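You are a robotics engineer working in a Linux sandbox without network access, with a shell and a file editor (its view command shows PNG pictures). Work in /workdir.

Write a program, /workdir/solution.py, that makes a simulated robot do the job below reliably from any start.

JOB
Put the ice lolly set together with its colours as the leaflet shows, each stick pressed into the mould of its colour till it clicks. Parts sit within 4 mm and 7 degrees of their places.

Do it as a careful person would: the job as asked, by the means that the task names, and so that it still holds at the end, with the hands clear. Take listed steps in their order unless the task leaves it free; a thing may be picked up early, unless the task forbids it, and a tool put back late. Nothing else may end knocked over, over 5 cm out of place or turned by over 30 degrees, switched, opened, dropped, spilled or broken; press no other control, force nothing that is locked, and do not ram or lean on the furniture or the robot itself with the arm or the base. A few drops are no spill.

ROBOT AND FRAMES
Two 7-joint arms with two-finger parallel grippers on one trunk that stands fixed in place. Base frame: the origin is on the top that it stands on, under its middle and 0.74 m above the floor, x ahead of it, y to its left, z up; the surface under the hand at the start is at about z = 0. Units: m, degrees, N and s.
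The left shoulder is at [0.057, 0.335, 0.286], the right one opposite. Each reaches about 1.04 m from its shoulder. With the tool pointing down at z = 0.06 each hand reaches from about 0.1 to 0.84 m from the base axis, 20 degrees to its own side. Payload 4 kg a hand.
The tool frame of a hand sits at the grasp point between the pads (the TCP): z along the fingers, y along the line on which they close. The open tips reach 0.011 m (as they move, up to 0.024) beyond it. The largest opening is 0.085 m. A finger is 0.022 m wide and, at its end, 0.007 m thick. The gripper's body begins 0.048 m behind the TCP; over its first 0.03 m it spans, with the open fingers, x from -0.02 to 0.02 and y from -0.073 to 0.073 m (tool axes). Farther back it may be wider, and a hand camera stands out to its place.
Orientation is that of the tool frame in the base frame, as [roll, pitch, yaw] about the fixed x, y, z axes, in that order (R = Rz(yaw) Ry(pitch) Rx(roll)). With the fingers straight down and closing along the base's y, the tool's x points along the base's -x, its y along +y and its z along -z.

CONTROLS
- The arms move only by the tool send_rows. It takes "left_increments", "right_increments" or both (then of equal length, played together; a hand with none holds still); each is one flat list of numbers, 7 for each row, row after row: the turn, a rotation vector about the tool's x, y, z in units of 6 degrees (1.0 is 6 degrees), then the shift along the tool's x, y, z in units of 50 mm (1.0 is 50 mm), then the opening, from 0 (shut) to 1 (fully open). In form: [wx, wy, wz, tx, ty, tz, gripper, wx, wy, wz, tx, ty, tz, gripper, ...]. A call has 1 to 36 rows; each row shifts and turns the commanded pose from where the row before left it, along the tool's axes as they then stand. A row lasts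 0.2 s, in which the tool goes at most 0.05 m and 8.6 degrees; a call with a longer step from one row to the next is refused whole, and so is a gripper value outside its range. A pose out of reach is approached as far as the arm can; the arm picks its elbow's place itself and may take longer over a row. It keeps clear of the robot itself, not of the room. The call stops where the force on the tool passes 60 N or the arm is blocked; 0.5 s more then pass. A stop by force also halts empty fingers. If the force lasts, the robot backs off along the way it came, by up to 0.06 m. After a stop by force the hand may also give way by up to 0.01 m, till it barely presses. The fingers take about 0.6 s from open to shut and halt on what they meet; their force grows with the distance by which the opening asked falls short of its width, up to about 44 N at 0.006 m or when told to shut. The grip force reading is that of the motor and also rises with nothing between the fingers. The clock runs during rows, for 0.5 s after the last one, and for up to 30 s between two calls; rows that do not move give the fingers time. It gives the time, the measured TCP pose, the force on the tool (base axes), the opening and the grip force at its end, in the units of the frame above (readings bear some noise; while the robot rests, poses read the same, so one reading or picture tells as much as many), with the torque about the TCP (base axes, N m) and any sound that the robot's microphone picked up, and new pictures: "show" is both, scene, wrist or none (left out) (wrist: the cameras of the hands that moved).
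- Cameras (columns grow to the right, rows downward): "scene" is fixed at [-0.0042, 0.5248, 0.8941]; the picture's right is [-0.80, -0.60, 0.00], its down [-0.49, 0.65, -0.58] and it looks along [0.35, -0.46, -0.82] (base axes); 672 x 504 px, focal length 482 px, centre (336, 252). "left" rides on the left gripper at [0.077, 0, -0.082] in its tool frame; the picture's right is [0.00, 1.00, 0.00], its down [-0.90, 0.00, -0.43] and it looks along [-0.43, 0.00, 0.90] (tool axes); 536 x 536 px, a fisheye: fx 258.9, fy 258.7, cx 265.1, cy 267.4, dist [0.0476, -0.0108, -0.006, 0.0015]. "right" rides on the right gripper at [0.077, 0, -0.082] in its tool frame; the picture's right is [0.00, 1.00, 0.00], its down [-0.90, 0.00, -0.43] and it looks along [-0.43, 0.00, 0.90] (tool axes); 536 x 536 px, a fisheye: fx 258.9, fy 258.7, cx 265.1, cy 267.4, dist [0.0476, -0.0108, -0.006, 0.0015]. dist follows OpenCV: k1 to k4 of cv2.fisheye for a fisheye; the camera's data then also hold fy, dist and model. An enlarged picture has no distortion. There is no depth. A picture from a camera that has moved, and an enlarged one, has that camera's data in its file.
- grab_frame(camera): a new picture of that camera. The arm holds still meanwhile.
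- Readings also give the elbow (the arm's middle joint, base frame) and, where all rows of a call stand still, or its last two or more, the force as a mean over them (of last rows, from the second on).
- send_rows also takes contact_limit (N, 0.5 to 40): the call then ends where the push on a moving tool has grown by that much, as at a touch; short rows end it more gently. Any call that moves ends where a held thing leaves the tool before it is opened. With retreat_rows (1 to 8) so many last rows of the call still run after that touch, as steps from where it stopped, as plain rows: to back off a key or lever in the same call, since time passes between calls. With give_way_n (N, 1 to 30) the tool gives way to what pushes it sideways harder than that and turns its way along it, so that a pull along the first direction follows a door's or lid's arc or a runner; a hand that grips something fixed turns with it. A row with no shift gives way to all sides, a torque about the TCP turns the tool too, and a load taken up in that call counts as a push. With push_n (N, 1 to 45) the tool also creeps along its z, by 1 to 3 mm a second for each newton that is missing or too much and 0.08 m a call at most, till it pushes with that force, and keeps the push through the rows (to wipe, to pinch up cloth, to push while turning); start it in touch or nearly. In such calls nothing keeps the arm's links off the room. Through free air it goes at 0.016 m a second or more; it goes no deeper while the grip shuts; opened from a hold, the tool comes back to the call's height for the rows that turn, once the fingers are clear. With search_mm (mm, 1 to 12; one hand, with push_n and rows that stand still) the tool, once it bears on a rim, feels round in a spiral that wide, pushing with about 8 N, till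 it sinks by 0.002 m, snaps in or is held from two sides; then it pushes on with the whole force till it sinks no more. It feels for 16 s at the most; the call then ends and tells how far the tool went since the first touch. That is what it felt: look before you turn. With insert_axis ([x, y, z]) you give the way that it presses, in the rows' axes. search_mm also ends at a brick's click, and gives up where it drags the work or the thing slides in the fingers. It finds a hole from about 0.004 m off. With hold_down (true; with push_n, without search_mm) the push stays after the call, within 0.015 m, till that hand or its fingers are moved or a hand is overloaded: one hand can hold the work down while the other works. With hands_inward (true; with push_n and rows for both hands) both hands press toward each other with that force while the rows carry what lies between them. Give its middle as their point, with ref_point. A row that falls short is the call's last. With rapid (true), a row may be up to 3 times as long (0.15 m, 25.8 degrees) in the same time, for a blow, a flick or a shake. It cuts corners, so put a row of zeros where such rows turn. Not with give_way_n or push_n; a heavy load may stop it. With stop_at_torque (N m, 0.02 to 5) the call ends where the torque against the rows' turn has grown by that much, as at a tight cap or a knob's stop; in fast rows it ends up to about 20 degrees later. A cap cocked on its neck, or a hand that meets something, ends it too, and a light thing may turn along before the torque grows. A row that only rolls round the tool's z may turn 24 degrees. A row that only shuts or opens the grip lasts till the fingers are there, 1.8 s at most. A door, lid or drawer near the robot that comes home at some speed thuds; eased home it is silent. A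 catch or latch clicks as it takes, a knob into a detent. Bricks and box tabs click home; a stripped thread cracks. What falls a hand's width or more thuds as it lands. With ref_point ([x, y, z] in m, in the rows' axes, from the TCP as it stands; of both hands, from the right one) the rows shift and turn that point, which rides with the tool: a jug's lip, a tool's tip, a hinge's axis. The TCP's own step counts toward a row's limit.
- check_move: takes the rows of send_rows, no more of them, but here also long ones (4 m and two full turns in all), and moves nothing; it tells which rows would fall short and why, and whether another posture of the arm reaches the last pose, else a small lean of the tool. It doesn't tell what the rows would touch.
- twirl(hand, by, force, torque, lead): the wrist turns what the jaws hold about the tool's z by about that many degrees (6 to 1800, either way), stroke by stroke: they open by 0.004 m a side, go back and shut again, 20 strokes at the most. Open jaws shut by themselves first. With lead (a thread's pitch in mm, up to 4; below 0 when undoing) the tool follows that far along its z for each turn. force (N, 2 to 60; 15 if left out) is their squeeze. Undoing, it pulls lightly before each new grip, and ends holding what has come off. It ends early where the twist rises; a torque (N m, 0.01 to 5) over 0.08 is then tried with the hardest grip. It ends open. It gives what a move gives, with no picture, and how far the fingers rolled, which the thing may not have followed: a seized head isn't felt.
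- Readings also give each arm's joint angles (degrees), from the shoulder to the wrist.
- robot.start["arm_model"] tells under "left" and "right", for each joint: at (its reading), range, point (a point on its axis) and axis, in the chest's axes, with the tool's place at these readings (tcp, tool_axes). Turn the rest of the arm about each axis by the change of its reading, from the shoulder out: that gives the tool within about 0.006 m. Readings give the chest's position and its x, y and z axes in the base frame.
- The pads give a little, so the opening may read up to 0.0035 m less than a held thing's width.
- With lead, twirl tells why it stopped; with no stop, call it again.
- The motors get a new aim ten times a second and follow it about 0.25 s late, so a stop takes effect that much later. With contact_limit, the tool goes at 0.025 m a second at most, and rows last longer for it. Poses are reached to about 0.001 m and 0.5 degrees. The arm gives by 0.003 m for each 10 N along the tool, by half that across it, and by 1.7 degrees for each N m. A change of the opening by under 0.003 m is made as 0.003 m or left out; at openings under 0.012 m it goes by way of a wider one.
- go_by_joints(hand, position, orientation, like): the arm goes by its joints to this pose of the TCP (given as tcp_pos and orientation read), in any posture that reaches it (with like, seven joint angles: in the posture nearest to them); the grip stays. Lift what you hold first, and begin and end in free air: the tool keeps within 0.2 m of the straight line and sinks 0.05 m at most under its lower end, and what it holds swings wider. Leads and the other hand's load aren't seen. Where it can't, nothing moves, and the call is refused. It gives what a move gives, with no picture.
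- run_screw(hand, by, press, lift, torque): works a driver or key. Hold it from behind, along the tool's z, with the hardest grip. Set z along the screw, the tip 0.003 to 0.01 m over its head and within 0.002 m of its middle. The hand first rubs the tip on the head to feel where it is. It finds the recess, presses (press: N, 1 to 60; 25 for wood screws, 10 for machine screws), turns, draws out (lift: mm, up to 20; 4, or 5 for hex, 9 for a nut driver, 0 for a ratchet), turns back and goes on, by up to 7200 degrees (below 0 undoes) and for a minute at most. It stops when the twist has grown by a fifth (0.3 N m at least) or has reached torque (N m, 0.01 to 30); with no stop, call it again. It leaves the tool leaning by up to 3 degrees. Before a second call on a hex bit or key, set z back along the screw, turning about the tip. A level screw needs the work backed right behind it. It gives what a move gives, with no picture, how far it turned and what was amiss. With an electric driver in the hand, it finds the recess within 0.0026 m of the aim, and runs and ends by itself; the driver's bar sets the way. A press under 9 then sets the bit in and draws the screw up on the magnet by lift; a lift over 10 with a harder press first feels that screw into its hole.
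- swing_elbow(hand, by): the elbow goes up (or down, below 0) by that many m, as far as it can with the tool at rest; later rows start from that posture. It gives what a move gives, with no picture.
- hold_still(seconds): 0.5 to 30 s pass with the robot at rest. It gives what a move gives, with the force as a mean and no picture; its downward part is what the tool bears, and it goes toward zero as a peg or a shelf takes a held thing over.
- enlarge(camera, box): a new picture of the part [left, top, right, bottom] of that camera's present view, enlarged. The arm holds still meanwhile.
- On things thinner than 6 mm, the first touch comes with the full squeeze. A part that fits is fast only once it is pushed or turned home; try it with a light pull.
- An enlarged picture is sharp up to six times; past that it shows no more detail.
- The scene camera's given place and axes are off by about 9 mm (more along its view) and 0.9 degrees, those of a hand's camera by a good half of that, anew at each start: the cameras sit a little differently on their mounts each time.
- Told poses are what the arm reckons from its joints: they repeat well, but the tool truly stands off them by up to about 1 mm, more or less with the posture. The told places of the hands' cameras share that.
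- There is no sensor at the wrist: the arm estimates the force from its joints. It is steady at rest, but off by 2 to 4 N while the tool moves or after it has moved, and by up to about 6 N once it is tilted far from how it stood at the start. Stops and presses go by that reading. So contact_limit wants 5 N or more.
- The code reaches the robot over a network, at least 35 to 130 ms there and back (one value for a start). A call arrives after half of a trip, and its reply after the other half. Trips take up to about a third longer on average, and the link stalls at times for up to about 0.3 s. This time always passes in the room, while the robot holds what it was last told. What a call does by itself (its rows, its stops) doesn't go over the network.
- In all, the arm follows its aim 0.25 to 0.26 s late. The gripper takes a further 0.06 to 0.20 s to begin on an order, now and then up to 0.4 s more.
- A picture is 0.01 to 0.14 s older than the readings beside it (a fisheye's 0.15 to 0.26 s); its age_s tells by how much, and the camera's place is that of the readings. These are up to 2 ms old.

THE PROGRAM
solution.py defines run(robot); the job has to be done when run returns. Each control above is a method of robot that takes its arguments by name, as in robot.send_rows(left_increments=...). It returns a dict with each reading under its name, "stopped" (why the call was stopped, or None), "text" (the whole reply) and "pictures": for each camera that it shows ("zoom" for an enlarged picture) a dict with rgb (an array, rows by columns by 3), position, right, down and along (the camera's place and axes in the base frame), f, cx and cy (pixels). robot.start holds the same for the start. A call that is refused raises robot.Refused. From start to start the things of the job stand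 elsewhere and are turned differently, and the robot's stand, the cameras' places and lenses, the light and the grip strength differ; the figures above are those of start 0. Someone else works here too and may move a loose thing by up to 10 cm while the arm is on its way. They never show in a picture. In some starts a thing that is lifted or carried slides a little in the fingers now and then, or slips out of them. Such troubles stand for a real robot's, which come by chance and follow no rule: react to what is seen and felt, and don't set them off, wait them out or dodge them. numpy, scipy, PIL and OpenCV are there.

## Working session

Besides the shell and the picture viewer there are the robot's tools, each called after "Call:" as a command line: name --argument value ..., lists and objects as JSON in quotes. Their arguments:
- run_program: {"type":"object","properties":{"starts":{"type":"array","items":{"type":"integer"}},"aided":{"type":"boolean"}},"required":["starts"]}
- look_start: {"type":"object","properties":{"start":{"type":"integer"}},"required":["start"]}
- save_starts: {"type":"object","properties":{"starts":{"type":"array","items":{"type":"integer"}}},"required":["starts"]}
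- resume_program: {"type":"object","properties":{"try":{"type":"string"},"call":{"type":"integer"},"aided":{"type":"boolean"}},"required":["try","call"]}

Start 0 reads:
time_s: 0.0
left_tcp_pos: [0.4821, 0.2526, 0.2517]
left_orientation: [-180.0, 0.1, -179.9]
left_contact_force: [0.0, 0.0, 0.0]
left_wrist_torque: [0.0, 0.0, 0.0]
left_gripper_width: 0.0851
left_grasp_force: 0.1
left_joint angles: [-31.3, 35.1, -68.5, 92.1, 33.5, 76.0, 137.9]
left_elbow: [0.2581, 0.461, 0.6332]
right_tcp_pos: [0.4475, -0.1068, 0.2865]
right_orientation: [-180.0, 0.0, 180.0]
right_contact_force: [0.0, 0.0, 0.0]
right_wrist_torque: [0.0, 0.0, 0.0]
right_gripper_width: 0.0851
right_grasp_force: 0.1
right_joint angles: [8.9, 23.1, -31.0, 84.8, 12.0, 75.4, 139.1]
right_elbow: [0.2209, -0.311, 0.674]
chest position: [-0.0, 0.0001, 0.2858]
chest axes: [[1.0, 0.0, 0.0], [0.0, 1.0, 0.0], [0.0, 0.0, 1.0]]
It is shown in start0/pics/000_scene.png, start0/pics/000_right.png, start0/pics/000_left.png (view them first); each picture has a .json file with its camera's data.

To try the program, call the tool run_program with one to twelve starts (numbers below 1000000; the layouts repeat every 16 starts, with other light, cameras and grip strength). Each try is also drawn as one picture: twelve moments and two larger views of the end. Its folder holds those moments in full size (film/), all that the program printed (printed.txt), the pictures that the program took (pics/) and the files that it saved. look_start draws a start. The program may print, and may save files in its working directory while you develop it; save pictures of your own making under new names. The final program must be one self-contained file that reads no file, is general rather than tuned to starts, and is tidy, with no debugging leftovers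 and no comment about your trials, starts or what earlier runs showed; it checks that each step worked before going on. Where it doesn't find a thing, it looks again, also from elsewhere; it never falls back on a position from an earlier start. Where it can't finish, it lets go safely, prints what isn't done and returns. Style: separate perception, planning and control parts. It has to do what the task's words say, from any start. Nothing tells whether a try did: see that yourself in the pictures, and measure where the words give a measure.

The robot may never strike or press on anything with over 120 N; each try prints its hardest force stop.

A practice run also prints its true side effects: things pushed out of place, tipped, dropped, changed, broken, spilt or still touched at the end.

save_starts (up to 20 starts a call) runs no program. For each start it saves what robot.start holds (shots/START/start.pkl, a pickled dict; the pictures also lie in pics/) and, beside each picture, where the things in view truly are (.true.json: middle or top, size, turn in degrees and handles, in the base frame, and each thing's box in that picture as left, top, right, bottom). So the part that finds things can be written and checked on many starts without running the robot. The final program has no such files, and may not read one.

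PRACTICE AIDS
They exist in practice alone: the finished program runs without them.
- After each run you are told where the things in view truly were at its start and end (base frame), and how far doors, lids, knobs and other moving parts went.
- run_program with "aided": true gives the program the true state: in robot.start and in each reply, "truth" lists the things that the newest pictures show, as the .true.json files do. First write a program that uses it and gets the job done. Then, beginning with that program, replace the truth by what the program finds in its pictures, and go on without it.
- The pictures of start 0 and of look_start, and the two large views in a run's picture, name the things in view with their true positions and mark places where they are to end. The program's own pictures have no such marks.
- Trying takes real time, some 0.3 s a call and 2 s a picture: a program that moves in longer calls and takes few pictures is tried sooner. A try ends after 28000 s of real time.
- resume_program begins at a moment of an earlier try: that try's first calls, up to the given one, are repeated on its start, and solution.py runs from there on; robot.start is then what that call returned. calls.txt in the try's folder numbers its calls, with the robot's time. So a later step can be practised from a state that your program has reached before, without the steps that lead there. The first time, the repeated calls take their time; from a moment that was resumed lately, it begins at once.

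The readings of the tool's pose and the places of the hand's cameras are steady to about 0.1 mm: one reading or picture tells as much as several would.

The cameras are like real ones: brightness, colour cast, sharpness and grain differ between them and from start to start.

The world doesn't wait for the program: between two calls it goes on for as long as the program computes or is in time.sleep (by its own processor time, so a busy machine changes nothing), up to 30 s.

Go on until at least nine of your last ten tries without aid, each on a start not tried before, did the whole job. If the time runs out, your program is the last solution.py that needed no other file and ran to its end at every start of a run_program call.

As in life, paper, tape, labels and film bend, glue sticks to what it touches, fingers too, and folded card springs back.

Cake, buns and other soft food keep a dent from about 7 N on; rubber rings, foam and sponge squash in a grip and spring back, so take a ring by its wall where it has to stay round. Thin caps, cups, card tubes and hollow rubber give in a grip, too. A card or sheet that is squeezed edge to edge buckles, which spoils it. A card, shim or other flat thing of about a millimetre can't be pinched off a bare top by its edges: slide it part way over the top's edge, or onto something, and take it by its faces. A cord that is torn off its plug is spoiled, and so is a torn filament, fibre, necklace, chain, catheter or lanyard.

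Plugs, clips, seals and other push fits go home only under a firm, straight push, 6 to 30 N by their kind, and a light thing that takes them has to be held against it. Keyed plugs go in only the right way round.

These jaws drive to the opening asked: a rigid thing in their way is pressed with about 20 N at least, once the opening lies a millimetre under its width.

```bash
cd /workdir; ls -laR . | head -50; cat start0/pics/*.json; nproc; free -g; python3 --version
```

```text
.:
total 16
drwxr-xr-x  4 agent agent 4096 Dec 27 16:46 .
drwxr-xr-x 22 root  root  4096 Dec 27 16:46 ..
drwxr-xr-x  2 agent agent 4096 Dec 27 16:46 pics
drwxr-xr-x  3 agent agent 4096 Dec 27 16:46 start0

./pics:
total 8
drwxr-xr-x 2 agent agent 4096 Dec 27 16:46 .
drwxr-xr-x 4 agent agent 4096 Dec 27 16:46 ..

./start0:
total 12
drwxr-xr-x 3 agent agent 4096 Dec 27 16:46 .
drwxr-xr-x 4 agent agent 4096 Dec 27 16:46 ..
drwxr-xr-x 2 agent agent 4096 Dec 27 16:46 pics

./start0/pics:
total 1392
drwxr-xr-x 2 agent agent   4096 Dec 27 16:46 .
drwxr-xr-x 3 agent agent   4096 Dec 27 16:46 ..
-rw-r--r-- 1 agent agent    269 Jan  1  1970 000_left.json
-rw-r--r-- 1 agent agent 412317 Jan  1  1970 000_left.png
-rw-r--r-- 1 agent agent    268 Jan  1  1970 000_right.json
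-rw-r--r-- 1 agent agent 471020 Jan  1  1970 000_right.png
-rw-r--r-- 1 agent agent    199 Jan  1  1970 000_scene.json
-rw-r--r-- 1 agent agent 519118 Jan  1  1970 000_scene.png
{"position": [0.4046, 0.2538, 0.3325], "right": [-0.0013, 1.0, 0.0001], "down": [0.9023, 0.0012, 0.431], "along": [0.431, 0.0008, -0.9023], "f": 258.9, "cx": 265.1, "cy": 267.4, "fy": 258.7, "dist": [0.0476, -0.0108, -0.006, 0.0015], "model": "fisheye", "age_s": 0.254}{"position": [0.3698, -0.1072, 0.3671], "right": [-0.0004, 1.0, 0.0003], "down": [0.9028, 0.0002, 0.43], "along": [0.43, 0.0005, -0.9028], "f": 258.9, "cx": 265.1, "cy": 267.4, "fy": 258.7, "dist": [0.0476, -0.0108, -0.006, 0.0015], "model": "fisheye", "age_s": 0.193}{"position": [-0.0042, 0.5248, 0.8941], "right": [-0.7967, -0.6043, 0.0], "down": [-0.4934, 0.6504, -0.5775], "along": [0.349, -0.4601, -0.8164], "f": 482.0, "cx": 336.0, "cy": 252.0, "age_s": 0.051}2
               total        used        free      shared  buff/cache   available
Mem:               3           0           3           0           0           3
Swap:              0           0           0
Python 3.13.15
```

View /workdir/start0/pics/000_scene.png

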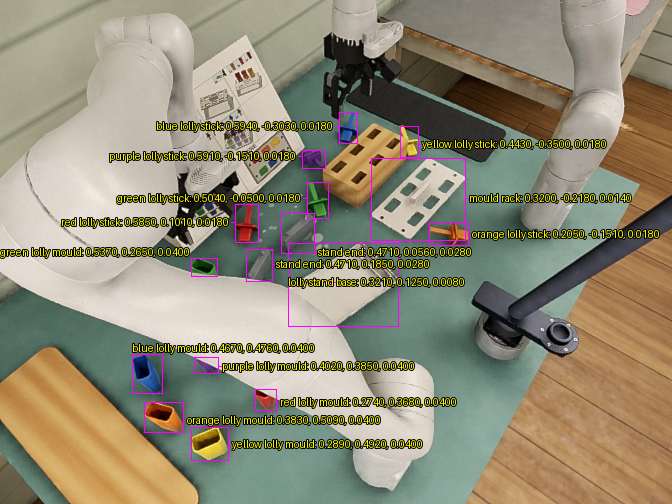

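View /workdir/start0/pics/000_left.png

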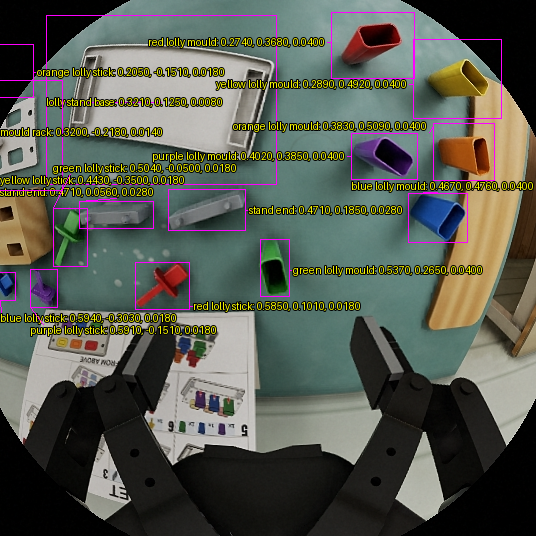

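View /workdir/start0/pics/000_right.png

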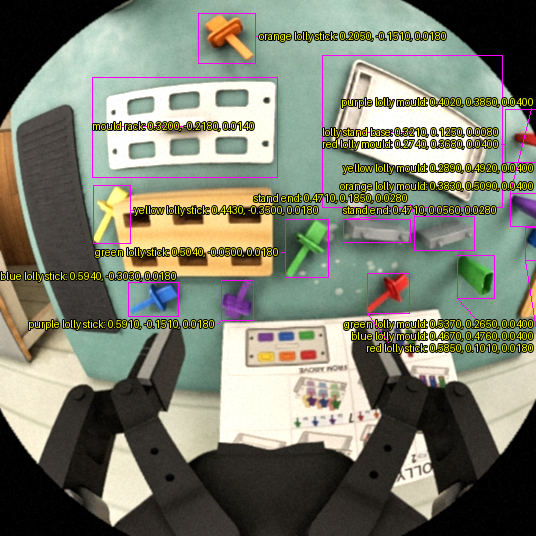

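Call:
save_starts --starts '[0,1,2,3,4,5,6,7,8,9,10,11,12,13,14,15]'

```text
shots/0: start.pkl, pics/000_scene.true.json, pics/000_right.true.json, pics/000_left.true.json
shots/1: start.pkl, pics/000_scene.true.json, pics/000_right.true.json, pics/000_left.true.json
shots/2: start.pkl, pics/000_scene.true.json, pics/000_right.true.json, pics/000_left.true.json
shots/3: start.pkl, pics/000_scene.true.json, pics/000_right.true.json, pics/000_left.true.json
shots/4: start.pkl, pics/000_scene.true.json, pics/000_right.true.json, pics/000_left.true.json
shots/5: start.pkl, pics/000_scene.true.json, pics/000_right.true.json, pics/000_left.true.json
shots/6: start.pkl, pics/000_scene.true.json, pics/000_right.true.json, pics/000_left.true.json
shots/7: start.pkl, pics/000_scene.true.json, pics/000_right.true.json, pics/000_left.true.json
shots/8: start.pkl, pics/000_scene.true.json, pics/000_right.true.json, pics/000_left.true.json
shots/9: start.pkl, pics/000_scene.true.json, pics/000_right.true.json, pics/000_left.true.json
shots/10: start.pkl, pics/000_scene.true.json, pics/000_right.true.json, pics/000_left.true.json
shots/11: start.pkl, pics/000_scene.true.json, pics/000_right.true.json, pics/000_left.true.json
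shots/12: start.pkl, pics/000_scene.true.json, pics/000_right.true.json, pics/000_left.true.json
shots/13: start.pkl, pics/000_scene.true.json, pics/000_right.true.json, pics/000_left.true.json
shots/14: start.pkl, pics/000_scene.true.json, pics/000_right.true.json, pics/000_left.true.json
shots/15: start.pkl, pics/000_scene.true.json, pics/000_right.true.json, pics/000_left.true.json
```

Call:
look_start --start 1

```text
time_s: 0.0
left_tcp_pos: [0.4152, 0.5206, 0.2662]
left_orientation: [-180.0, 0.0, -180.0]
left_contact_force: [0.0, 0.0, 0.0]
left_wrist_torque: [0.0, 0.0, 0.0]
left_gripper_width: 0.0852
left_grasp_force: 0.1
left_joint angles: [-0.7, 16.8, 36.4, 97.3, -10.5, 69.4, -140.3]
left_elbow: [0.1849, 0.3378, 0.688]
right_tcp_pos: [0.3727, 0.0518, 0.2541]
right_orientation: [180.0, 0.0, 180.0]
right_contact_force: [0.0, 0.0, 0.0]
right_wrist_torque: [0.0, 0.0, 0.0]
right_gripper_width: 0.0852
right_grasp_force: 0.0
right_joint angles: [50.6, 27.4, 0.1, 80.3, 0.0, 72.2, 129.5]
right_elbow: [0.187, -0.1841, 0.6591]
chest position: [-0.0001, -0.0003, 0.2858]
chest axes: [[1.0, 0.0, 0.0], [0.0, 1.0, 0.0], [0.0, 0.0, 1.0]]
pictures: runs/002_start1/pics/000_scene.png, runs/002_start1/pics/000_right.png, runs/002_start1/pics/000_left.png
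```

```bash
cd /workdir; ls -R shots/0; cat shots/0/pics/000_scene.true.json; python3 -c "
import pickle
d=pickle.load(open('shots/0/start.pkl','rb'))
for k,v in d.items():
    if k=='pictures':
        for c,p in v.items(): print(c,{a:(b if a!='rgb' else b.shape) for a,b in p.items()})
    else: print(k,v)
"
```

```text
shots/0:
pics
start.pkl

shots/0/pics:
000_left.json
000_left.png
000_left.true.json
000_right.json
000_right.png
000_right.true.json
000_scene.json
000_scene.png
000_scene.true.json
{"time_s": 0.0, "things": [{"name": "lolly stand base", "centre": [0.321, 0.125, 0.008], "size": [0.262, 0.128, 0.015], "yaw": -105.0, "tilt": 0, "foot_top_z": [0.0, 0.015], "box": [288, 243, 398, 326]}, {"name": "stand end", "centre": [0.471, 0.056, 0.028], "size": [0.016, 0.09, 0.056], "yaw": -3.0, "tilt": 0, "foot_top_z": [0.0, 0.056], "box": [281, 213, 314, 253]}, {"name": "stand end", "centre": [0.471, 0.185, 0.028], "size": [0.016, 0.09, 0.056], "yaw": 16.0, "tilt": 0, "foot_top_z": [0.0, 0.056], "box": [246, 249, 272, 281]}, {"name": "mould rack", "centre": [0.32, -0.218, 0.014], "size": [0.246, 0.112, 0.027], "yaw": -92.0, "tilt": 0, "foot_top_z": [0.0, 0.027], "box": [371, 158, 465, 240]}, {"name": "red lolly mould", "centre": [0.274, 0.368, 0.04], "size": [0.046, 0.026, 0.08], "yaw": -70.0, "tilt": 0, "foot_top_z": [0.0, 0.08], "box": [255, 389, 276, 410]}, {"name": "orange lolly mould", "centre": [0.383, 0.509, 0.04], "size": [0.046, 0.026, 0.08], "yaw": 22.0, "tilt": 0, "foot_top_z": [0.0, 0.08], "box": [144, 402, 183, 432]}, {"name": "yellow lolly mould", "centre": [0.289, 0.492, 0.04], "size": [0.046, 0.026, 0.08], "yaw": -119.0, "tilt": 0, "foot_top_z": [0.0, 0.08], "box": [191, 427, 228, 460]}, {"name": "green lolly mould", "centre": [0.537, 0.265, 0.04], "size":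 [0.046, 0.026, 0.08], "yaw": -167.0, "tilt": 0, "foot_top_z": [0.0, 0.08], "box": [191, 258, 217, 276]}, {"name": "blue lolly mould", "centre": [0.467, 0.476, 0.04], "size": [0.046, 0.026, 0.08], "yaw": -29.0, "tilt": 0, "foot_top_z": [0.0, 0.08], "box": [132, 354, 162, 393]}, {"name": "purple lolly mould", "centre": [0.402, 0.385, 0.04], "size": [0.046, 0.026, 0.08], "yaw": -117.0, "tilt": 0, "foot_top_z": [0.0, 0.08], "box": [194, 357, 218, 373]}, {"name": "red lolly stick", "centre": [0.585, 0.101, 0.018], "size": [0.05, 0.03, 0.092], "yaw": -147.0, "tilt": 106, "foot_top_z": [-0.009, 0.045], "box": [235, 204, 258, 242]}, {"name": "orange lolly stick", "centre": [0.205, -0.151, 0.018], "size": [0.05, 0.03, 0.092], "yaw": -54.0, "tilt": 106, "foot_top_z": [-0.009, 0.045], "box": [429, 222, 468, 245]}, {"name": "yellow lolly stick", "centre": [0.443, -0.35, 0.018], "size": [0.05, 0.03, 0.092], "yaw": -126.0, "tilt": 106, "foot_top_z": [-0.009, 0.045], "box": [400, 126, 418, 157]}, {"name": "green lolly stick", "centre": [0.504, -0.05, 0.018], "size": [0.05, 0.03, 0.092], "yaw": -124.0, "tilt": 106, "foot_top_z": [-0.009, 0.045], "box": [307, 182, 328, 218]}, {"name": "blue lolly stick", "centre": [0.594, -0.303, 0.018], "size": [0.05, 0.03, 0.092], "yaw": -159.0, "tilt": 106, "foot_top_z": [-0.009, 0.045], "box": [339, 112, 357, 143]}, {"name": "purple lolly stick", "centre": [0.591, -0.151, 0.018], "size": [0.05, 0.03, 0.092], "yaw": 67.0, "tilt": 106, "foot_top_z": [-0.009, 0.045], "box": [302, 150, 325, 168]}]}stopped None
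text time_s: 0.0
left_tcp_pos: [0.4821, 0.2526, 0.2517]
left_orientation: [-180.0, 0.1, -179.9]
left_contact_force: [0.0, 0.0, 0.0]
left_wrist_torque: [0.0, 0.0, 0.0]
left_gripper_width: 0.0851
left_grasp_force: 0.1
left_joint angles: [-31.3, 35.1, -68.5, 92.1, 33.5, 76.0, 137.9]
left_elbow: [0.2581, 0.461, 0.6332]
right_tcp_pos: [0.4475, -0.1068, 0.2865]
right_orientation: [-180.0, 0.0, 180.0]
right_contact_force: [0.0, 0.0, 0.0]
right_wrist_torque: [0.0, 0.0, 0.0]
right_gripper_width: 0.0851
right_grasp_force: 0.1
right_joint angles: [8.9, 23.1, -31.0, 84.8, 12.0, 75.4, 139.1]
right_elbow: [0.2209, -0.311, 0.674]
chest position: [-0.0, 0.0001, 0.2858]
chest axes: [[1.0, 0.0, 0.0], [0.0, 1.0, 0.0], [0.0, 0.0, 1.0]]
time_s 0.0
left_tcp_pos [0.4821, 0.2526, 0.2517]
left_orientation [-180.0, 0.1, -179.9]
left_contact_force [0.0, 0.0, 0.0]
left_wrist_torque [0.0, 0.0, 0.0]
left_gripper_width 0.0851
left_grasp_force 0.1
left_joint angles [-31.3, 35.1, -68.5, 92.1, 33.5, 76.0, 137.9]
left_elbow [0.2581, 0.461, 0.6332]
right_tcp_pos [0.4475, -0.1068, 0.2865]
right_orientation [-180.0, 0.0, 180.0]
right_contact_force [0.0, 0.0, 0.0]
right_wrist_torque [0.0, 0.0, 0.0]
right_gripper_width 0.0851
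right_grasp_force 0.1
right_joint angles [8.9, 23.1, -31.0, 84.8, 12.0, 75.4, 139.1]
right_elbow [0.2209, -0.311, 0.674]
chest position [-0.0, 0.0001, 0.2858]
chest axes [[1.0, 0.0, 0.0], [0.0, 1.0, 0.0], [0.0, 0.0, 1.0]]
scene {'position': array([-0.0042,  0.5248,  0.8941]), 'right': array([-0.7967, -0.6043,  0.    ]), 'down': array([-0.4934,  0.6504, -0.5775]), 'along': array([ 0.349 , -0.4601, -0.8164]), 'f': 482.0, 'cx': 336.0, 'cy': 252.0, 'age_s': 0.051, 'rgb': (504, 672, 3)}
right {'position': array([ 0.3698, -0.1072,  0.3671]), 'right': array([-4.e-04,  1.e+00,  3.e-04]), 'down': array([9.028e-01, 2.000e-04, 4.300e-01]), 'along': array([ 4.300e-01,  5.000e-04, -9.028e-01]), 'f': 258.9, 'cx': 265.1, 'cy': 267.4, 'fy': 258.7, 'dist': array([ 0.0476, -0.0108, -0.006 ,  0.0015]), 'model': 'fisheye', 'age_s': 0.193, 'rgb': (536, 536, 3)}
left {'position': array([0.4046, 0.2538, 0.3325]), 'right': array([-1.3e-03,  1.0e+00,  1.0e-04]), 'down': array([0.9023, 0.0012, 0.431 ]), 'along': array([ 4.310e-01,  8.000e-04, -9.023e-01]), 'f': 258.9, 'cx': 265.1, 'cy': 267.4, 'fy': 258.7, 'dist': array([ 0.0476, -0.0108, -0.006 ,  0.0015]), 'model': 'fisheye', 'age_s': 0.254, 'rgb': (536, 536, 3)}
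arm_model {'left': {'at': [-31.32, 35.12, -68.5, 92.07, 33.52, 76.03, 137.95], 'range': [[-175.0, 175.0], [-126.0, 126.0], [-175.0, 175.0], [2.0, 145.0], [-175.0, 175.0], [-117.0, 117.0], [-175.0, 175.0]], 'point': [[0.06, 0.33, -0.1283], [0.0572, 0.3346, 0.0], [0.1573, 0.403, 0.1721], [0.2578, 0.4614, 0.3476], [0.4052, 0.3215, 0.3009], [0.4815, 0.2526, 0.2755], [0.4817, 0.2525, 0.108]], 'axis': [[0.0, 0.0, -1.0], [-0.5199, 0.8542, 0.0], [0.4915, 0.2991, 0.8179], [0.4595, 0.7088, -0.5353], [0.7216, -0.6493, -0.2403], [0.6691, 0.7432, 0.001], [0.0015, -0.0001, -1.0]], 'slides': [False, False, False, False, False, False, False], 'tcp': [0.4819, 0.2525, -0.034], 'tool_axes': [[-1.0, -0.001, -0.0015], [-0.001, 1.0, -0.0001], [0.0015, -0.0001, -1.0]]}, 'right': {'at': [8.9, 23.11, -30.96, 84.81, 12.04, 75.37, 139.13], 'range': [[-175.0, 175.0], [-126.0, 126.0], [-175.0, 175.0], [2.0, 145.0], [-175.0, 175.0], [-117.0, 117.0], [-175.0, 175.0]], 'point': [[0.06, -0.33, -0.1283], [0.0608, -0.3353, 0.0], [0.1434, -0.3288, 0.1935], [0.2212, -0.3111, 0.3883], [0.3699, -0.1742, 0.3371], [0.4473, -0.107, 0.3103], [0.4472, -0.1068, 0.1429]], 'axis': [[0.0, 0.0, 1.0], [-0.1546, 0.988, 0.0], [-0.3878, -0.0607, -0.9197], [-0.6, 0.7741, 0.2019], [-0.7319, -0.6331, 0.2521], [-0.6542, 0.7563, 0.0001], [-0.0003, -0.0004, 1.0]], 'slides': [False, False, False, False, False, False, False], 'tcp': [0.4473, -0.1068, 0.0008], 'tool_axes': [[-1.0, 0.0002, -0.0003], [0.0002, 1.0, 0.0004], [0.0003, 0.0004, -1.0]]}}
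```

View /workdir/shots/0/pics/000_scene.png

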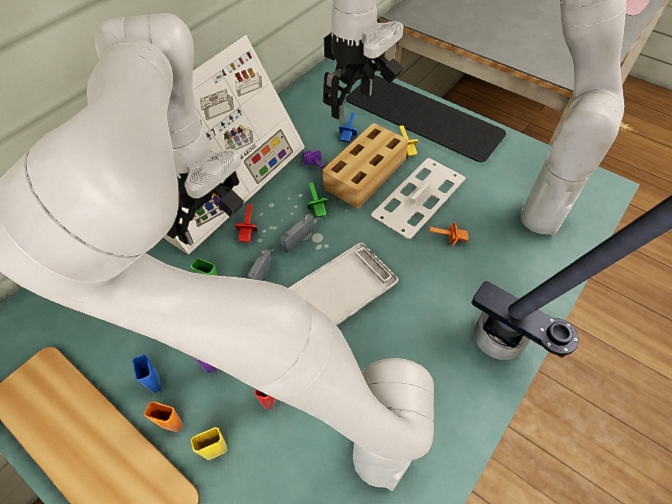

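View /workdir/runs/002_start1/pics/000_scene.png

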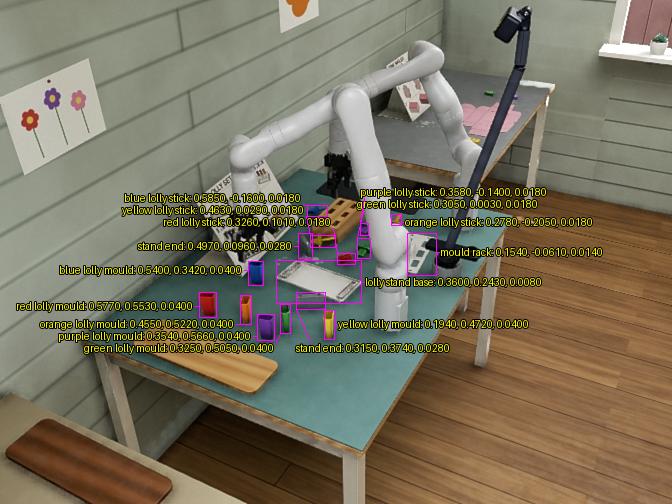

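```bash
cd /workdir; mkdir -p dev view; cat > dev/mont.py <<'E'
import sys
from PIL import Image, ImageDraw
def mont(files,out,cols,scale=1.0,labels=None):
    ims=[Image.open(f).convert('RGB') if isinstance(f,str) else Image.fromarray(f) for f in files]
    w=int(max(i.width for i in ims)*scale);h=int(max(i.height for i in ims)*scale)
    rows=(len(ims)+cols-1)//cols
    M=Image.new('RGB',(w*cols,h*rows))
    for k,i in enumerate(ims):
        i=i.resize((int(i.width*scale),int(i.height*scale)),Image.LANCZOS)
        d=ImageDraw.Draw(i); d.text((3,3),str(labels[k] if labels else k),fill=(255,255,0))
        M.paste(i,((k%cols)*w,(k//cols)*h))
    M.save(out)
if __name__=='__main__':
    mont(sys.argv[4:],sys.argv[1],int(sys.argv[2]),float(sys.argv[3]))
E
python3 dev/mont.py view/scenes.png 4 0.7 $(for i in $(seq 0 15); do echo shots/$i/pics/000_scene.png; done)
python3 dev/mont.py view/rights.png 4 0.85 $(for i in $(seq 0 15); do echo shots/$i/pics/000_right.png; done)
python3 dev/mont.py view/lefts.png 4 0.85 $(for i in $(seq 0 15); do echo shots/$i/pics/000_left.png; done)
python3 - <<'E'
import json,pickle
for s in range(16):
    T={}
    for c in ['scene','left','right']:
        for t in json.load(open(f'shots/{s}/pics/000_{c}.true.json'))['things']:
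            T[(t['name'],tuple(t['centre']))]=t
    d=pickle.load(open(f'shots/{s}/start.pkl','rb'))
    print('==',s,d['left_tcp_pos'],d['right_tcp_pos'],d['pictures']['scene']['position'])
    print('; '.join(f"{t['name'].replace('lolly ','')} {t['centre'][0]:.2f},{t['centre'][1]:.2f},{t['centre'][2]:.3f} y{t['yaw']:.0f} t{t['tilt']}" for t in T.values()))
    print(set((t['name'].split()[-1],tuple(t['size'])) for t in T.values()))
E
```

```text
== 0 [0.4821, 0.2526, 0.2517] [0.4475, -0.1068, 0.2865] [-0.0042  0.5248  0.8941]
stand base 0.32,0.12,0.008 y-105 t0; stand end 0.47,0.06,0.028 y-3 t0; stand end 0.47,0.18,0.028 y16 t0; mould rack 0.32,-0.22,0.014 y-92 t0; red mould 0.27,0.37,0.040 y-70 t0; orange mould 0.38,0.51,0.040 y22 t0; yellow mould 0.29,0.49,0.040 y-119 t0; green mould 0.54,0.27,0.040 y-167 t0; blue mould 0.47,0.48,0.040 y-29 t0; purple mould 0.40,0.39,0.040 y-117 t0; red stick 0.58,0.10,0.018 y-147 t106; orange stick 0.20,-0.15,0.018 y-54 t106; yellow stick 0.44,-0.35,0.018 y-126 t106; green stick 0.50,-0.05,0.018 y-124 t106; blue stick 0.59,-0.30,0.018 y-159 t106; purple stick 0.59,-0.15,0.018 y67 t106
{('rack', (0.246, 0.112, 0.027)), ('mould', (0.046, 0.026, 0.08)), ('base', (0.262, 0.128, 0.015)), ('stick', (0.05, 0.03, 0.092)), ('end', (0.016, 0.09, 0.056))}
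== 1 [0.4152, 0.5206, 0.2662] [0.3727, 0.0518, 0.2541] [-0.5962  1.8591  1.3286]
stand base 0.36,0.24,0.008 y-4 t0; stand end 0.32,0.37,0.028 y-58 t0; stand end 0.50,0.10,0.028 y53 t0; mould rack 0.15,-0.06,0.014 y-84 t0; red mould 0.58,0.55,0.040 y-163 t0; orange mould 0.46,0.52,0.040 y113 t0; yellow mould 0.19,0.47,0.040 y112 t0; green mould 0.33,0.51,0.040 y-53 t0; blue mould 0.54,0.34,0.040 y5 t0; purple mould 0.35,0.57,0.040 y12 t0; red stick 0.33,0.10,0.018 y61 t106; orange stick 0.28,-0.20,0.018 y-176 t106; yellow stick 0.46,0.03,0.018 y114 t106; green stick 0.30,0.00,0.018 y-179 t106; blue stick 0.58,-0.16,0.018 y102 t106; purple stick 0.36,-0.14,0.018 y174 t106
{('rack', (0.246, 0.112, 0.027)), ('mould', (0.046, 0.026, 0.08)), ('base', (0.262, 0.128, 0.015)), ('stick', (0.05, 0.03, 0.092)), ('end', (0.016, 0.09, 0.056))}
== 2 [0.4399, 0.1342, 0.276] [0.4909, -0.2336, 0.311] [ 0.0397 -0.1831  1.037 ]
stand base 0.31,0.02,0.008 y-90 t0; stand end 0.34,0.33,0.028 y132 t0; stand end 0.54,0.04,0.028 y52 t0; mould rack 0.25,-0.26,0.014 y18 t0; red mould 0.16,0.09,0.040 y117 t0; orange mould 0.42,0.37,0.040 y-5 t0; yellow mould 0.46,0.09,0.040 y99 t0; green mould 0.56,0.15,0.040 y142 t0; blue mould 0.59,-0.07,0.040 y-89 t0; purple mould 0.45,0.31,0.040 y81 t0; red stick 0.57,-0.28,0.018 y130 t106; orange stick 0.59,-0.39,0.018 y-41 t106; yellow stick 0.58,-0.16,0.018 y-166 t106; green stick 0.44,-0.06,0.018 y-139 t106; blue stick 0.39,-0.41,0.018 y124 t106; purple stick 0.44,-0.26,0.052 y-90 t0
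{('rack', (0.246, 0.112, 0.027)), ('mould', (0.046, 0.026, 0.08)), ('base', (0.262, 0.128, 0.015)), ('stick', (0.05, 0.03, 0.092)), ('end', (0.016, 0.09, 0.056))}
== 3 [0.5182, 0.2759, 0.2779] [0.4345, -0.1515, 0.3154] [-7.0000e-04  2.2950e-01  1.3661e+00]
stand base 0.32,0.09,0.008 y-85 t0; stand end 0.47,0.21,0.028 y122 t0; stand end 0.47,0.09,0.028 y148 t0; mould rack 0.27,-0.23,0.014 y72 t0; red mould 0.25,0.35,0.040 y-112 t0; orange mould 0.46,0.35,0.040 y180 t0; yellow mould 0.47,-0.01,0.040 y-30 t0; green mould 0.53,0.39,0.040 y22 t0; blue mould 0.37,0.30,0.040 y-3 t0; purple mould 0.40,0.42,0.040 y45 t0; red stick 0.42,-0.37,0.018 y-166 t106; orange stick 0.57,-0.09,0.018 y174 t106; yellow stick 0.70,-0.21,0.018 y-90 t106; green stick 0.57,-0.23,0.018 y-20 t106; blue stick 0.53,-0.34,0.018 y78 t106; purple stick 0.57,0.15,0.018 y-151 t106
{('rack', (0.246, 0.112, 0.027)), ('mould', (0.046, 0.026, 0.08)), ('base', (0.262, 0.128, 0.015)), ('stick', (0.05, 0.03, 0.092)), ('end', (0.016, 0.09, 0.056))}
== 4 [0.4761, 0.2622, 0.2886] [0.4552, -0.065, 0.2771] [-0.077  -0.2267  0.9567]
stand base 0.30,-0.08,0.008 y177 t0; stand end 0.49,0.22,0.028 y-85 t0; stand end 0.35,0.19,0.028 y-37 t0; mould rack 0.67,-0.13,0.014 y-115 t0; red mould 0.11,0.06,0.040 y169 t0; orange mould 0.09,0.14,0.040 y128 t0; yellow mould 0.23,0.22,0.040 y151 t0; green mould 0.19,0.04,0.040 y-37 t0; blue mould 0.29,0.11,0.040 y-175 t0; purple mould 0.05,0.22,0.040 y-164 t0; red stick 0.66,0.26,0.018 y63 t106; orange stick 0.80,0.08,0.018 y170 t106; yellow stick 0.82,0.15,0.018 y-135 t106; green stick 0.58,0.15,0.052 y0 t0; blue stick 0.43,0.11,0.018 y-176 t106; purple stick 0.77,0.24,0.018 y-49 t106
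{('rack', (0.246, 0.112, 0.027)), ('mould', (0.046, 0.026, 0.08)), ('base', (0.262, 0.128, 0.015)), ('stick', (0.05, 0.03, 0.092)), ('end', (0.016, 0.09, 0.056))}
== 5 [0.4654, 0.4202, 0.3286] [0.4579, -0.039, 0.2364] [0.1783 0.8017 0.8473]
stand base 0.30,0.20,0.008 y6 t0; stand end 0.49,0.18,0.028 y166 t0; stand end 0.55,0.32,0.028 y55 t0; mould rack 0.18,-0.11,0.014 y121 t0; red mould 0.44,0.47,0.040 y-164 t0; orange mould 0.28,0.36,0.040 y80 t0; yellow mould 0.38,0.31,0.040 y14 t0; green mould 0.47,0.59,0.040 y-5 t0; blue mould 0.38,0.41,0.040 y-26 t0; purple mould 0.56,0.20,0.040 y-142 t0; red stick 0.52,-0.23,0.018 y-33 t106; orange stick 0.53,0.06,0.018 y-74 t106; yellow stick 0.40,0.06,0.018 y-147 t106; green stick 0.41,-0.04,0.050 y-91 t11; blue stick 0.61,-0.06,0.018 y106 t106; purple stick 0.44,-0.10,0.052 y-90 t0
{('rack', (0.246, 0.112, 0.027)), ('mould', (0.046, 0.026, 0.08)), ('base', (0.262, 0.128, 0.015)), ('stick', (0.05, 0.03, 0.092)), ('end', (0.016, 0.09, 0.056))}
== 6 [0.4643, 0.2818, 0.3133] [0.4488, -0.1007, 0.2539] [-0.3041 -0.242   0.7246]
stand base 0.40,-0.06,0.008 y91 t0; stand end 0.14,-0.03,0.028 y33 t0; stand end 0.23,-0.11,0.028 y-144 t0; mould rack 0.57,-0.16,0.014 y-74 t0; red mould 0.18,0.17,0.040 y135 t0; orange mould 0.24,0.04,0.040 y95 t0; yellow mould 0.37,0.19,0.040 y-128 t0; green mould 0.05,0.15,0.040 y-166 t0; blue mould 0.19,0.07,0.040 y0 t0; purple mould 0.01,0.21,0.040 y166 t0; red stick 0.62,0.23,0.018 y84 t106; orange stick 0.69,0.34,0.018 y-159 t106; yellow stick 0.34,0.01,0.023 y101 t106; green stick 0.47,0.15,0.018 y-63 t106; blue stick 0.79,-0.15,0.018 y115 t106; purple stick 0.80,0.16,0.018 y-8 t106
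{('rack', (0.246, 0.112, 0.027)), ('mould', (0.046, 0.026, 0.08)), ('base', (0.262, 0.128, 0.015)), ('stick', (0.05, 0.03, 0.092)), ('end', (0.016, 0.09, 0.056))}
== 7 [0.4282, 0.4662, 0.2535] [0.3763, 0.0074, 0.2867] [-0.5992  1.1104  1.2709]
stand base 0.25,0.24,0.008 y-1 t0; stand end 0.46,0.27,0.028 y-29 t0; stand end 0.30,0.07,0.028 y19 t0; mould rack 0.20,-0.15,0.014 y-98 t0; red mould 0.32,0.50,0.040 y6 t0; orange mould 0.58,0.38,0.040 y-6 t0; yellow mould 0.50,0.37,0.040 y155 t0; green mould 0.55,0.56,0.040 y115 t0; blue mould 0.28,0.37,0.040 y-66 t0; purple mould 0.38,0.40,0.040 y97 t0; red stick 0.34,-0.21,0.018 y-92 t106; orange stick 0.55,0.07,0.018 y30 t106; yellow stick 0.39,-0.07,0.018 y-26 t106; green stick 0.59,-0.21,0.018 y-124 t106; blue stick 0.57,0.19,0.018 y172 t106; purple stick 0.40,0.07,0.018 y-99 t106
{('rack', (0.246, 0.112, 0.027)), ('mould', (0.046, 0.026, 0.08)), ('base', (0.262, 0.128, 0.015)), ('stick', (0.05, 0.03, 0.092)), ('end', (0.016, 0.09, 0.056))}
== 8 [0.542, -0.0382, 0.2853] [0.4533, -0.6006, 0.2439] [-0.1683 -0.8522  0.7487]
stand base 0.28,-0.23,0.008 y-176 t0; stand end 0.34,-0.06,0.028 y4 t0; stand end 0.34,-0.37,0.028 y154 t0; mould rack 0.24,-0.57,0.014 y-8 t0; red mould 0.52,-0.03,0.040 y-167 t0; orange mould 0.27,-0.06,0.040 y-149 t0; yellow mould 0.58,0.12,0.040 y61 t0; green mould 0.46,0.14,0.040 y-25 t0; blue mould 0.50,-0.10,0.040 y106 t0; purple mould 0.33,0.08,0.040 y-6 t0; red stick 0.55,-0.67,0.016 y48 t95; orange stick 0.65,-0.58,0.018 y-168 t106; yellow stick 0.59,-0.32,0.018 y-41 t106; green stick 0.49,-0.23,0.018 y18 t106; blue stick 0.58,-0.46,0.018 y-103 t106; purple stick 0.47,-0.36,0.018 y-92 t106
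{('rack', (0.246, 0.112, 0.027)), ('mould', (0.046, 0.026, 0.08)), ('base', (0.262, 0.128, 0.015)), ('stick', (0.05, 0.03, 0.092)), ('end', (0.016, 0.09, 0.056))}
== 9 [0.407, 0.3597, 0.2751] [0.5346, -0.0963, 0.2419] [ 0.0428 -0.3851  0.9297]
stand base 0.27,0.11,0.008 y-95 t0; stand end 0.41,0.08,0.028 y10 t0; stand end 0.48,0.03,0.028 y148 t0; mould rack 0.27,-0.17,0.014 y-92 t0; red mould 0.42,0.22,0.040 y91 t0; orange mould 0.33,0.45,0.040 y-114 t0; yellow mould 0.35,0.28,0.040 y150 t0; green mould 0.30,0.35,0.040 y-30 t0; blue mould 0.24,0.34,0.040 y-42 t0; purple mould 0.45,0.55,0.040 y-162 t0; red stick 0.52,-0.11,0.018 y-139 t106; orange stick 0.51,-0.30,0.018 y112 t106; yellow stick 0.52,0.23,0.018 y75 t106; green stick 0.54,-0.21,0.018 y179 t106; blue stick 0.12,-0.08,0.018 y94 t106; purple stick 0.39,-0.31,0.018 y-81 t106
{('rack', (0.246, 0.112, 0.027)), ('mould', (0.046, 0.026, 0.08)), ('base', (0.262, 0.128, 0.015)), ('stick', (0.05, 0.03, 0.092)), ('end', (0.016, 0.09, 0.056))}
== 10 [0.4733, 0.2671, 0.2571] [0.3668, -0.0845, 0.3325] [0.1084 1.2328 0.7992]
stand base 0.23,0.18,0.008 y-98 t0; stand end 0.46,0.37,0.028 y145 t0; stand end 0.34,0.08,0.028 y7 t0; mould rack 0.20,-0.13,0.014 y120 t0; red mould 0.36,0.53,0.040 y68 t0; orange mould 0.48,0.54,0.040 y175 t0; yellow mould 0.36,0.24,0.040 y102 t0; green mould 0.52,0.46,0.040 y-19 t0; blue mould 0.56,0.28,0.040 y71 t0; purple mould 0.48,0.22,0.040 y104 t0; red stick 0.56,-0.07,0.018 y159 t106; orange stick 0.41,-0.23,0.018 y-117 t106; yellow stick 0.51,-0.24,0.018 y130 t106; green stick 0.42,0.05,0.018 y7 t106; blue stick 0.55,0.07,0.018 y74 t106; purple stick 0.66,-0.16,0.018 y95 t106
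{('rack', (0.246, 0.112, 0.027)), ('mould', (0.046, 0.026, 0.08)), ('base', (0.262, 0.128, 0.015)), ('stick', (0.05, 0.03, 0.092)), ('end', (0.016, 0.09, 0.056))}
== 11 [0.4346, 0.1494, 0.2781] [0.4999, -0.2132, 0.3028] [ 0.0303 -0.4799  0.8932]
stand base 0.22,0.03,0.008 y3 t0; stand end 0.34,0.36,0.028 y65 t0; stand end 0.40,0.15,0.028 y175 t0; mould rack 0.18,-0.19,0.014 y-4 t0; red mould 0.51,0.30,0.040 y-67 t0; orange mould 0.46,0.41,0.040 y-88 t0; yellow mould 0.17,0.13,0.040 y23 t0; green mould 0.37,0.24,0.040 y54 t0; blue mould 0.46,0.30,0.040 y-90 t0; purple mould 0.48,0.22,0.040 y-58 t0; red stick 0.45,-0.08,0.018 y118 t106; orange stick 0.58,-0.29,0.018 y-42 t106; yellow stick 0.53,-0.07,0.018 y-6 t106; green stick 0.39,-0.07,0.018 y79 t106; blue stick 0.52,-0.26,0.018 y-172 t106; purple stick 0.51,-0.14,0.018 y-128 t106
{('rack', (0.246, 0.112, 0.027)), ('mould', (0.046, 0.026, 0.08)), ('base', (0.262, 0.128, 0.015)), ('stick', (0.05, 0.03, 0.092)), ('end', (0.016, 0.09, 0.056))}
== 12 [0.442, 0.1275, 0.2709] [0.4263, -0.1721, 0.3146] [ 1.475  -0.8148  1.2314]
stand base 0.36,-0.11,0.008 y128 t0; stand end 0.17,0.24,0.028 y-65 t0; stand end 0.15,0.09,0.028 y175 t0; mould rack 0.67,-0.15,0.014 y-113 t0; red mould 0.10,-0.07,0.040 y-143 t0; orange mould -0.03,0.19,0.040 y96 t0; yellow mould 0.40,0.07,0.040 y-174 t0; green mould 0.09,0.10,0.040 y-138 t0; blue mould 0.04,0.21,0.040 y-170 t0; purple mould 0.19,-0.05,0.040 y121 t0; red stick 0.79,0.08,0.018 y-37 t106; orange stick 0.61,0.23,0.018 y-104 t106; yellow stick 0.33,0.21,0.018 y-142 t106; green stick 0.74,0.30,0.018 y-178 t106; blue stick 0.49,0.17,0.018 y-146 t106; purple stick 0.57,0.04,0.018 y-96 t106
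{('rack', (0.246, 0.112, 0.027)), ('mould', (0.046, 0.026, 0.08)), ('base', (0.262, 0.128, 0.015)), ('stick', (0.05, 0.03, 0.092)), ('end', (0.016, 0.09, 0.056))}
== 13 [0.4922, 0.2296, 0.2358] [0.494, -0.2271, 0.2603] [-0.3783  1.4288  1.0308]
stand base 0.28,0.06,0.008 y-87 t0; stand end 0.63,0.38,0.028 y-177 t0; stand end 0.53,-0.02,0.028 y-177 t0; mould rack 0.21,-0.26,0.014 y-89 t0; red mould 0.45,0.33,0.040 y-23 t0; orange mould 0.42,0.43,0.040 y-52 t0; yellow mould 0.34,0.27,0.040 y-97 t0; green mould 0.58,0.50,0.040 y18 t0; blue mould 0.41,0.51,0.040 y31 t0; purple mould 0.54,0.28,0.040 y-89 t0; red stick 0.50,-0.28,0.052 y-90 t0; orange stick 0.58,-0.32,0.018 y44 t106; yellow stick 0.57,-0.20,0.018 y12 t106; green stick 0.43,0.21,0.018 y64 t106; blue stick 0.42,-0.01,0.018 y-104 t106; purple stick 0.34,-0.27,0.018 y-42 t106
{('rack', (0.246, 0.112, 0.027)), ('mould', (0.046, 0.026, 0.08)), ('base', (0.262, 0.128, 0.015)), ('stick', (0.05, 0.03, 0.092)), ('end', (0.016, 0.09, 0.056))}
== 14 [0.4926, 0.4274, 0.3147] [0.4515, -0.0875, 0.2595] [0.1484 0.8166 0.6528]
stand base 0.25,0.12,0.008 y-8 t0; stand end 0.28,0.31,0.028 y-99 t0; stand end 0.47,0.18,0.028 y147 t0; mould rack 0.23,-0.25,0.014 y79 t0; red mould 0.49,0.31,0.040 y47 t0; orange mould 0.20,0.34,0.040 y-66 t0; yellow mould 0.38,0.27,0.040 y135 t0; green mould 0.30,0.39,0.040 y20 t0; blue mould 0.56,0.19,0.040 y-93 t0; purple mould 0.54,0.41,0.040 y-125 t0; red stick 0.57,-0.19,0.018 y35 t106; orange stick 0.56,-0.12,0.018 y14 t106; yellow stick 0.37,-0.06,0.018 y105 t106; green stick 0.46,-0.35,0.018 y116 t106; blue stick 0.56,-0.30,0.018 y1 t106; purple stick 0.47,0.06,0.018 y137 t106
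{('rack', (0.246, 0.112, 0.027)), ('mould', (0.046, 0.026, 0.08)), ('base', (0.262, 0.128, 0.015)), ('stick', (0.05, 0.03, 0.092)), ('end', (0.016, 0.09, 0.056))}
== 15 [0.4138, 0.2002, 0.3414] [0.435, -0.1493, 0.2524] [-0.1216  1.0806  0.8758]
stand base 0.18,0.13,0.008 y-75 t0; stand end 0.49,-0.04,0.028 y-105 t0; stand end 0.42,0.20,0.028 y14 t0; mould rack 0.15,-0.13,0.014 y-4 t0; red mould 0.43,0.44,0.040 y117 t0; orange mould 0.24,0.34,0.040 y-4 t0; yellow mould 0.47,0.08,0.040 y108 t0; green mould 0.54,0.37,0.040 y173 t0; blue mould 0.57,0.07,0.040 y-128 t0; purple mould 0.52,0.23,0.040 y8 t0; red stick 0.35,-0.31,0.018 y-37 t106; orange stick 0.27,-0.29,0.018 y2 t106; yellow stick 0.33,-0.01,0.018 y-17 t106; green stick 0.50,-0.13,0.052 y-90 t0; blue stick 0.62,-0.30,0.018 y-106 t106; purple stick 0.63,-0.24,0.018 y30 t106
{('rack', (0.246, 0.112, 0.027)), ('mould', (0.046, 0.026, 0.08)), ('base', (0.262, 0.128, 0.015)), ('stick', (0.05, 0.03, 0.092)), ('end', (0.016, 0.09, 0.056))}
```

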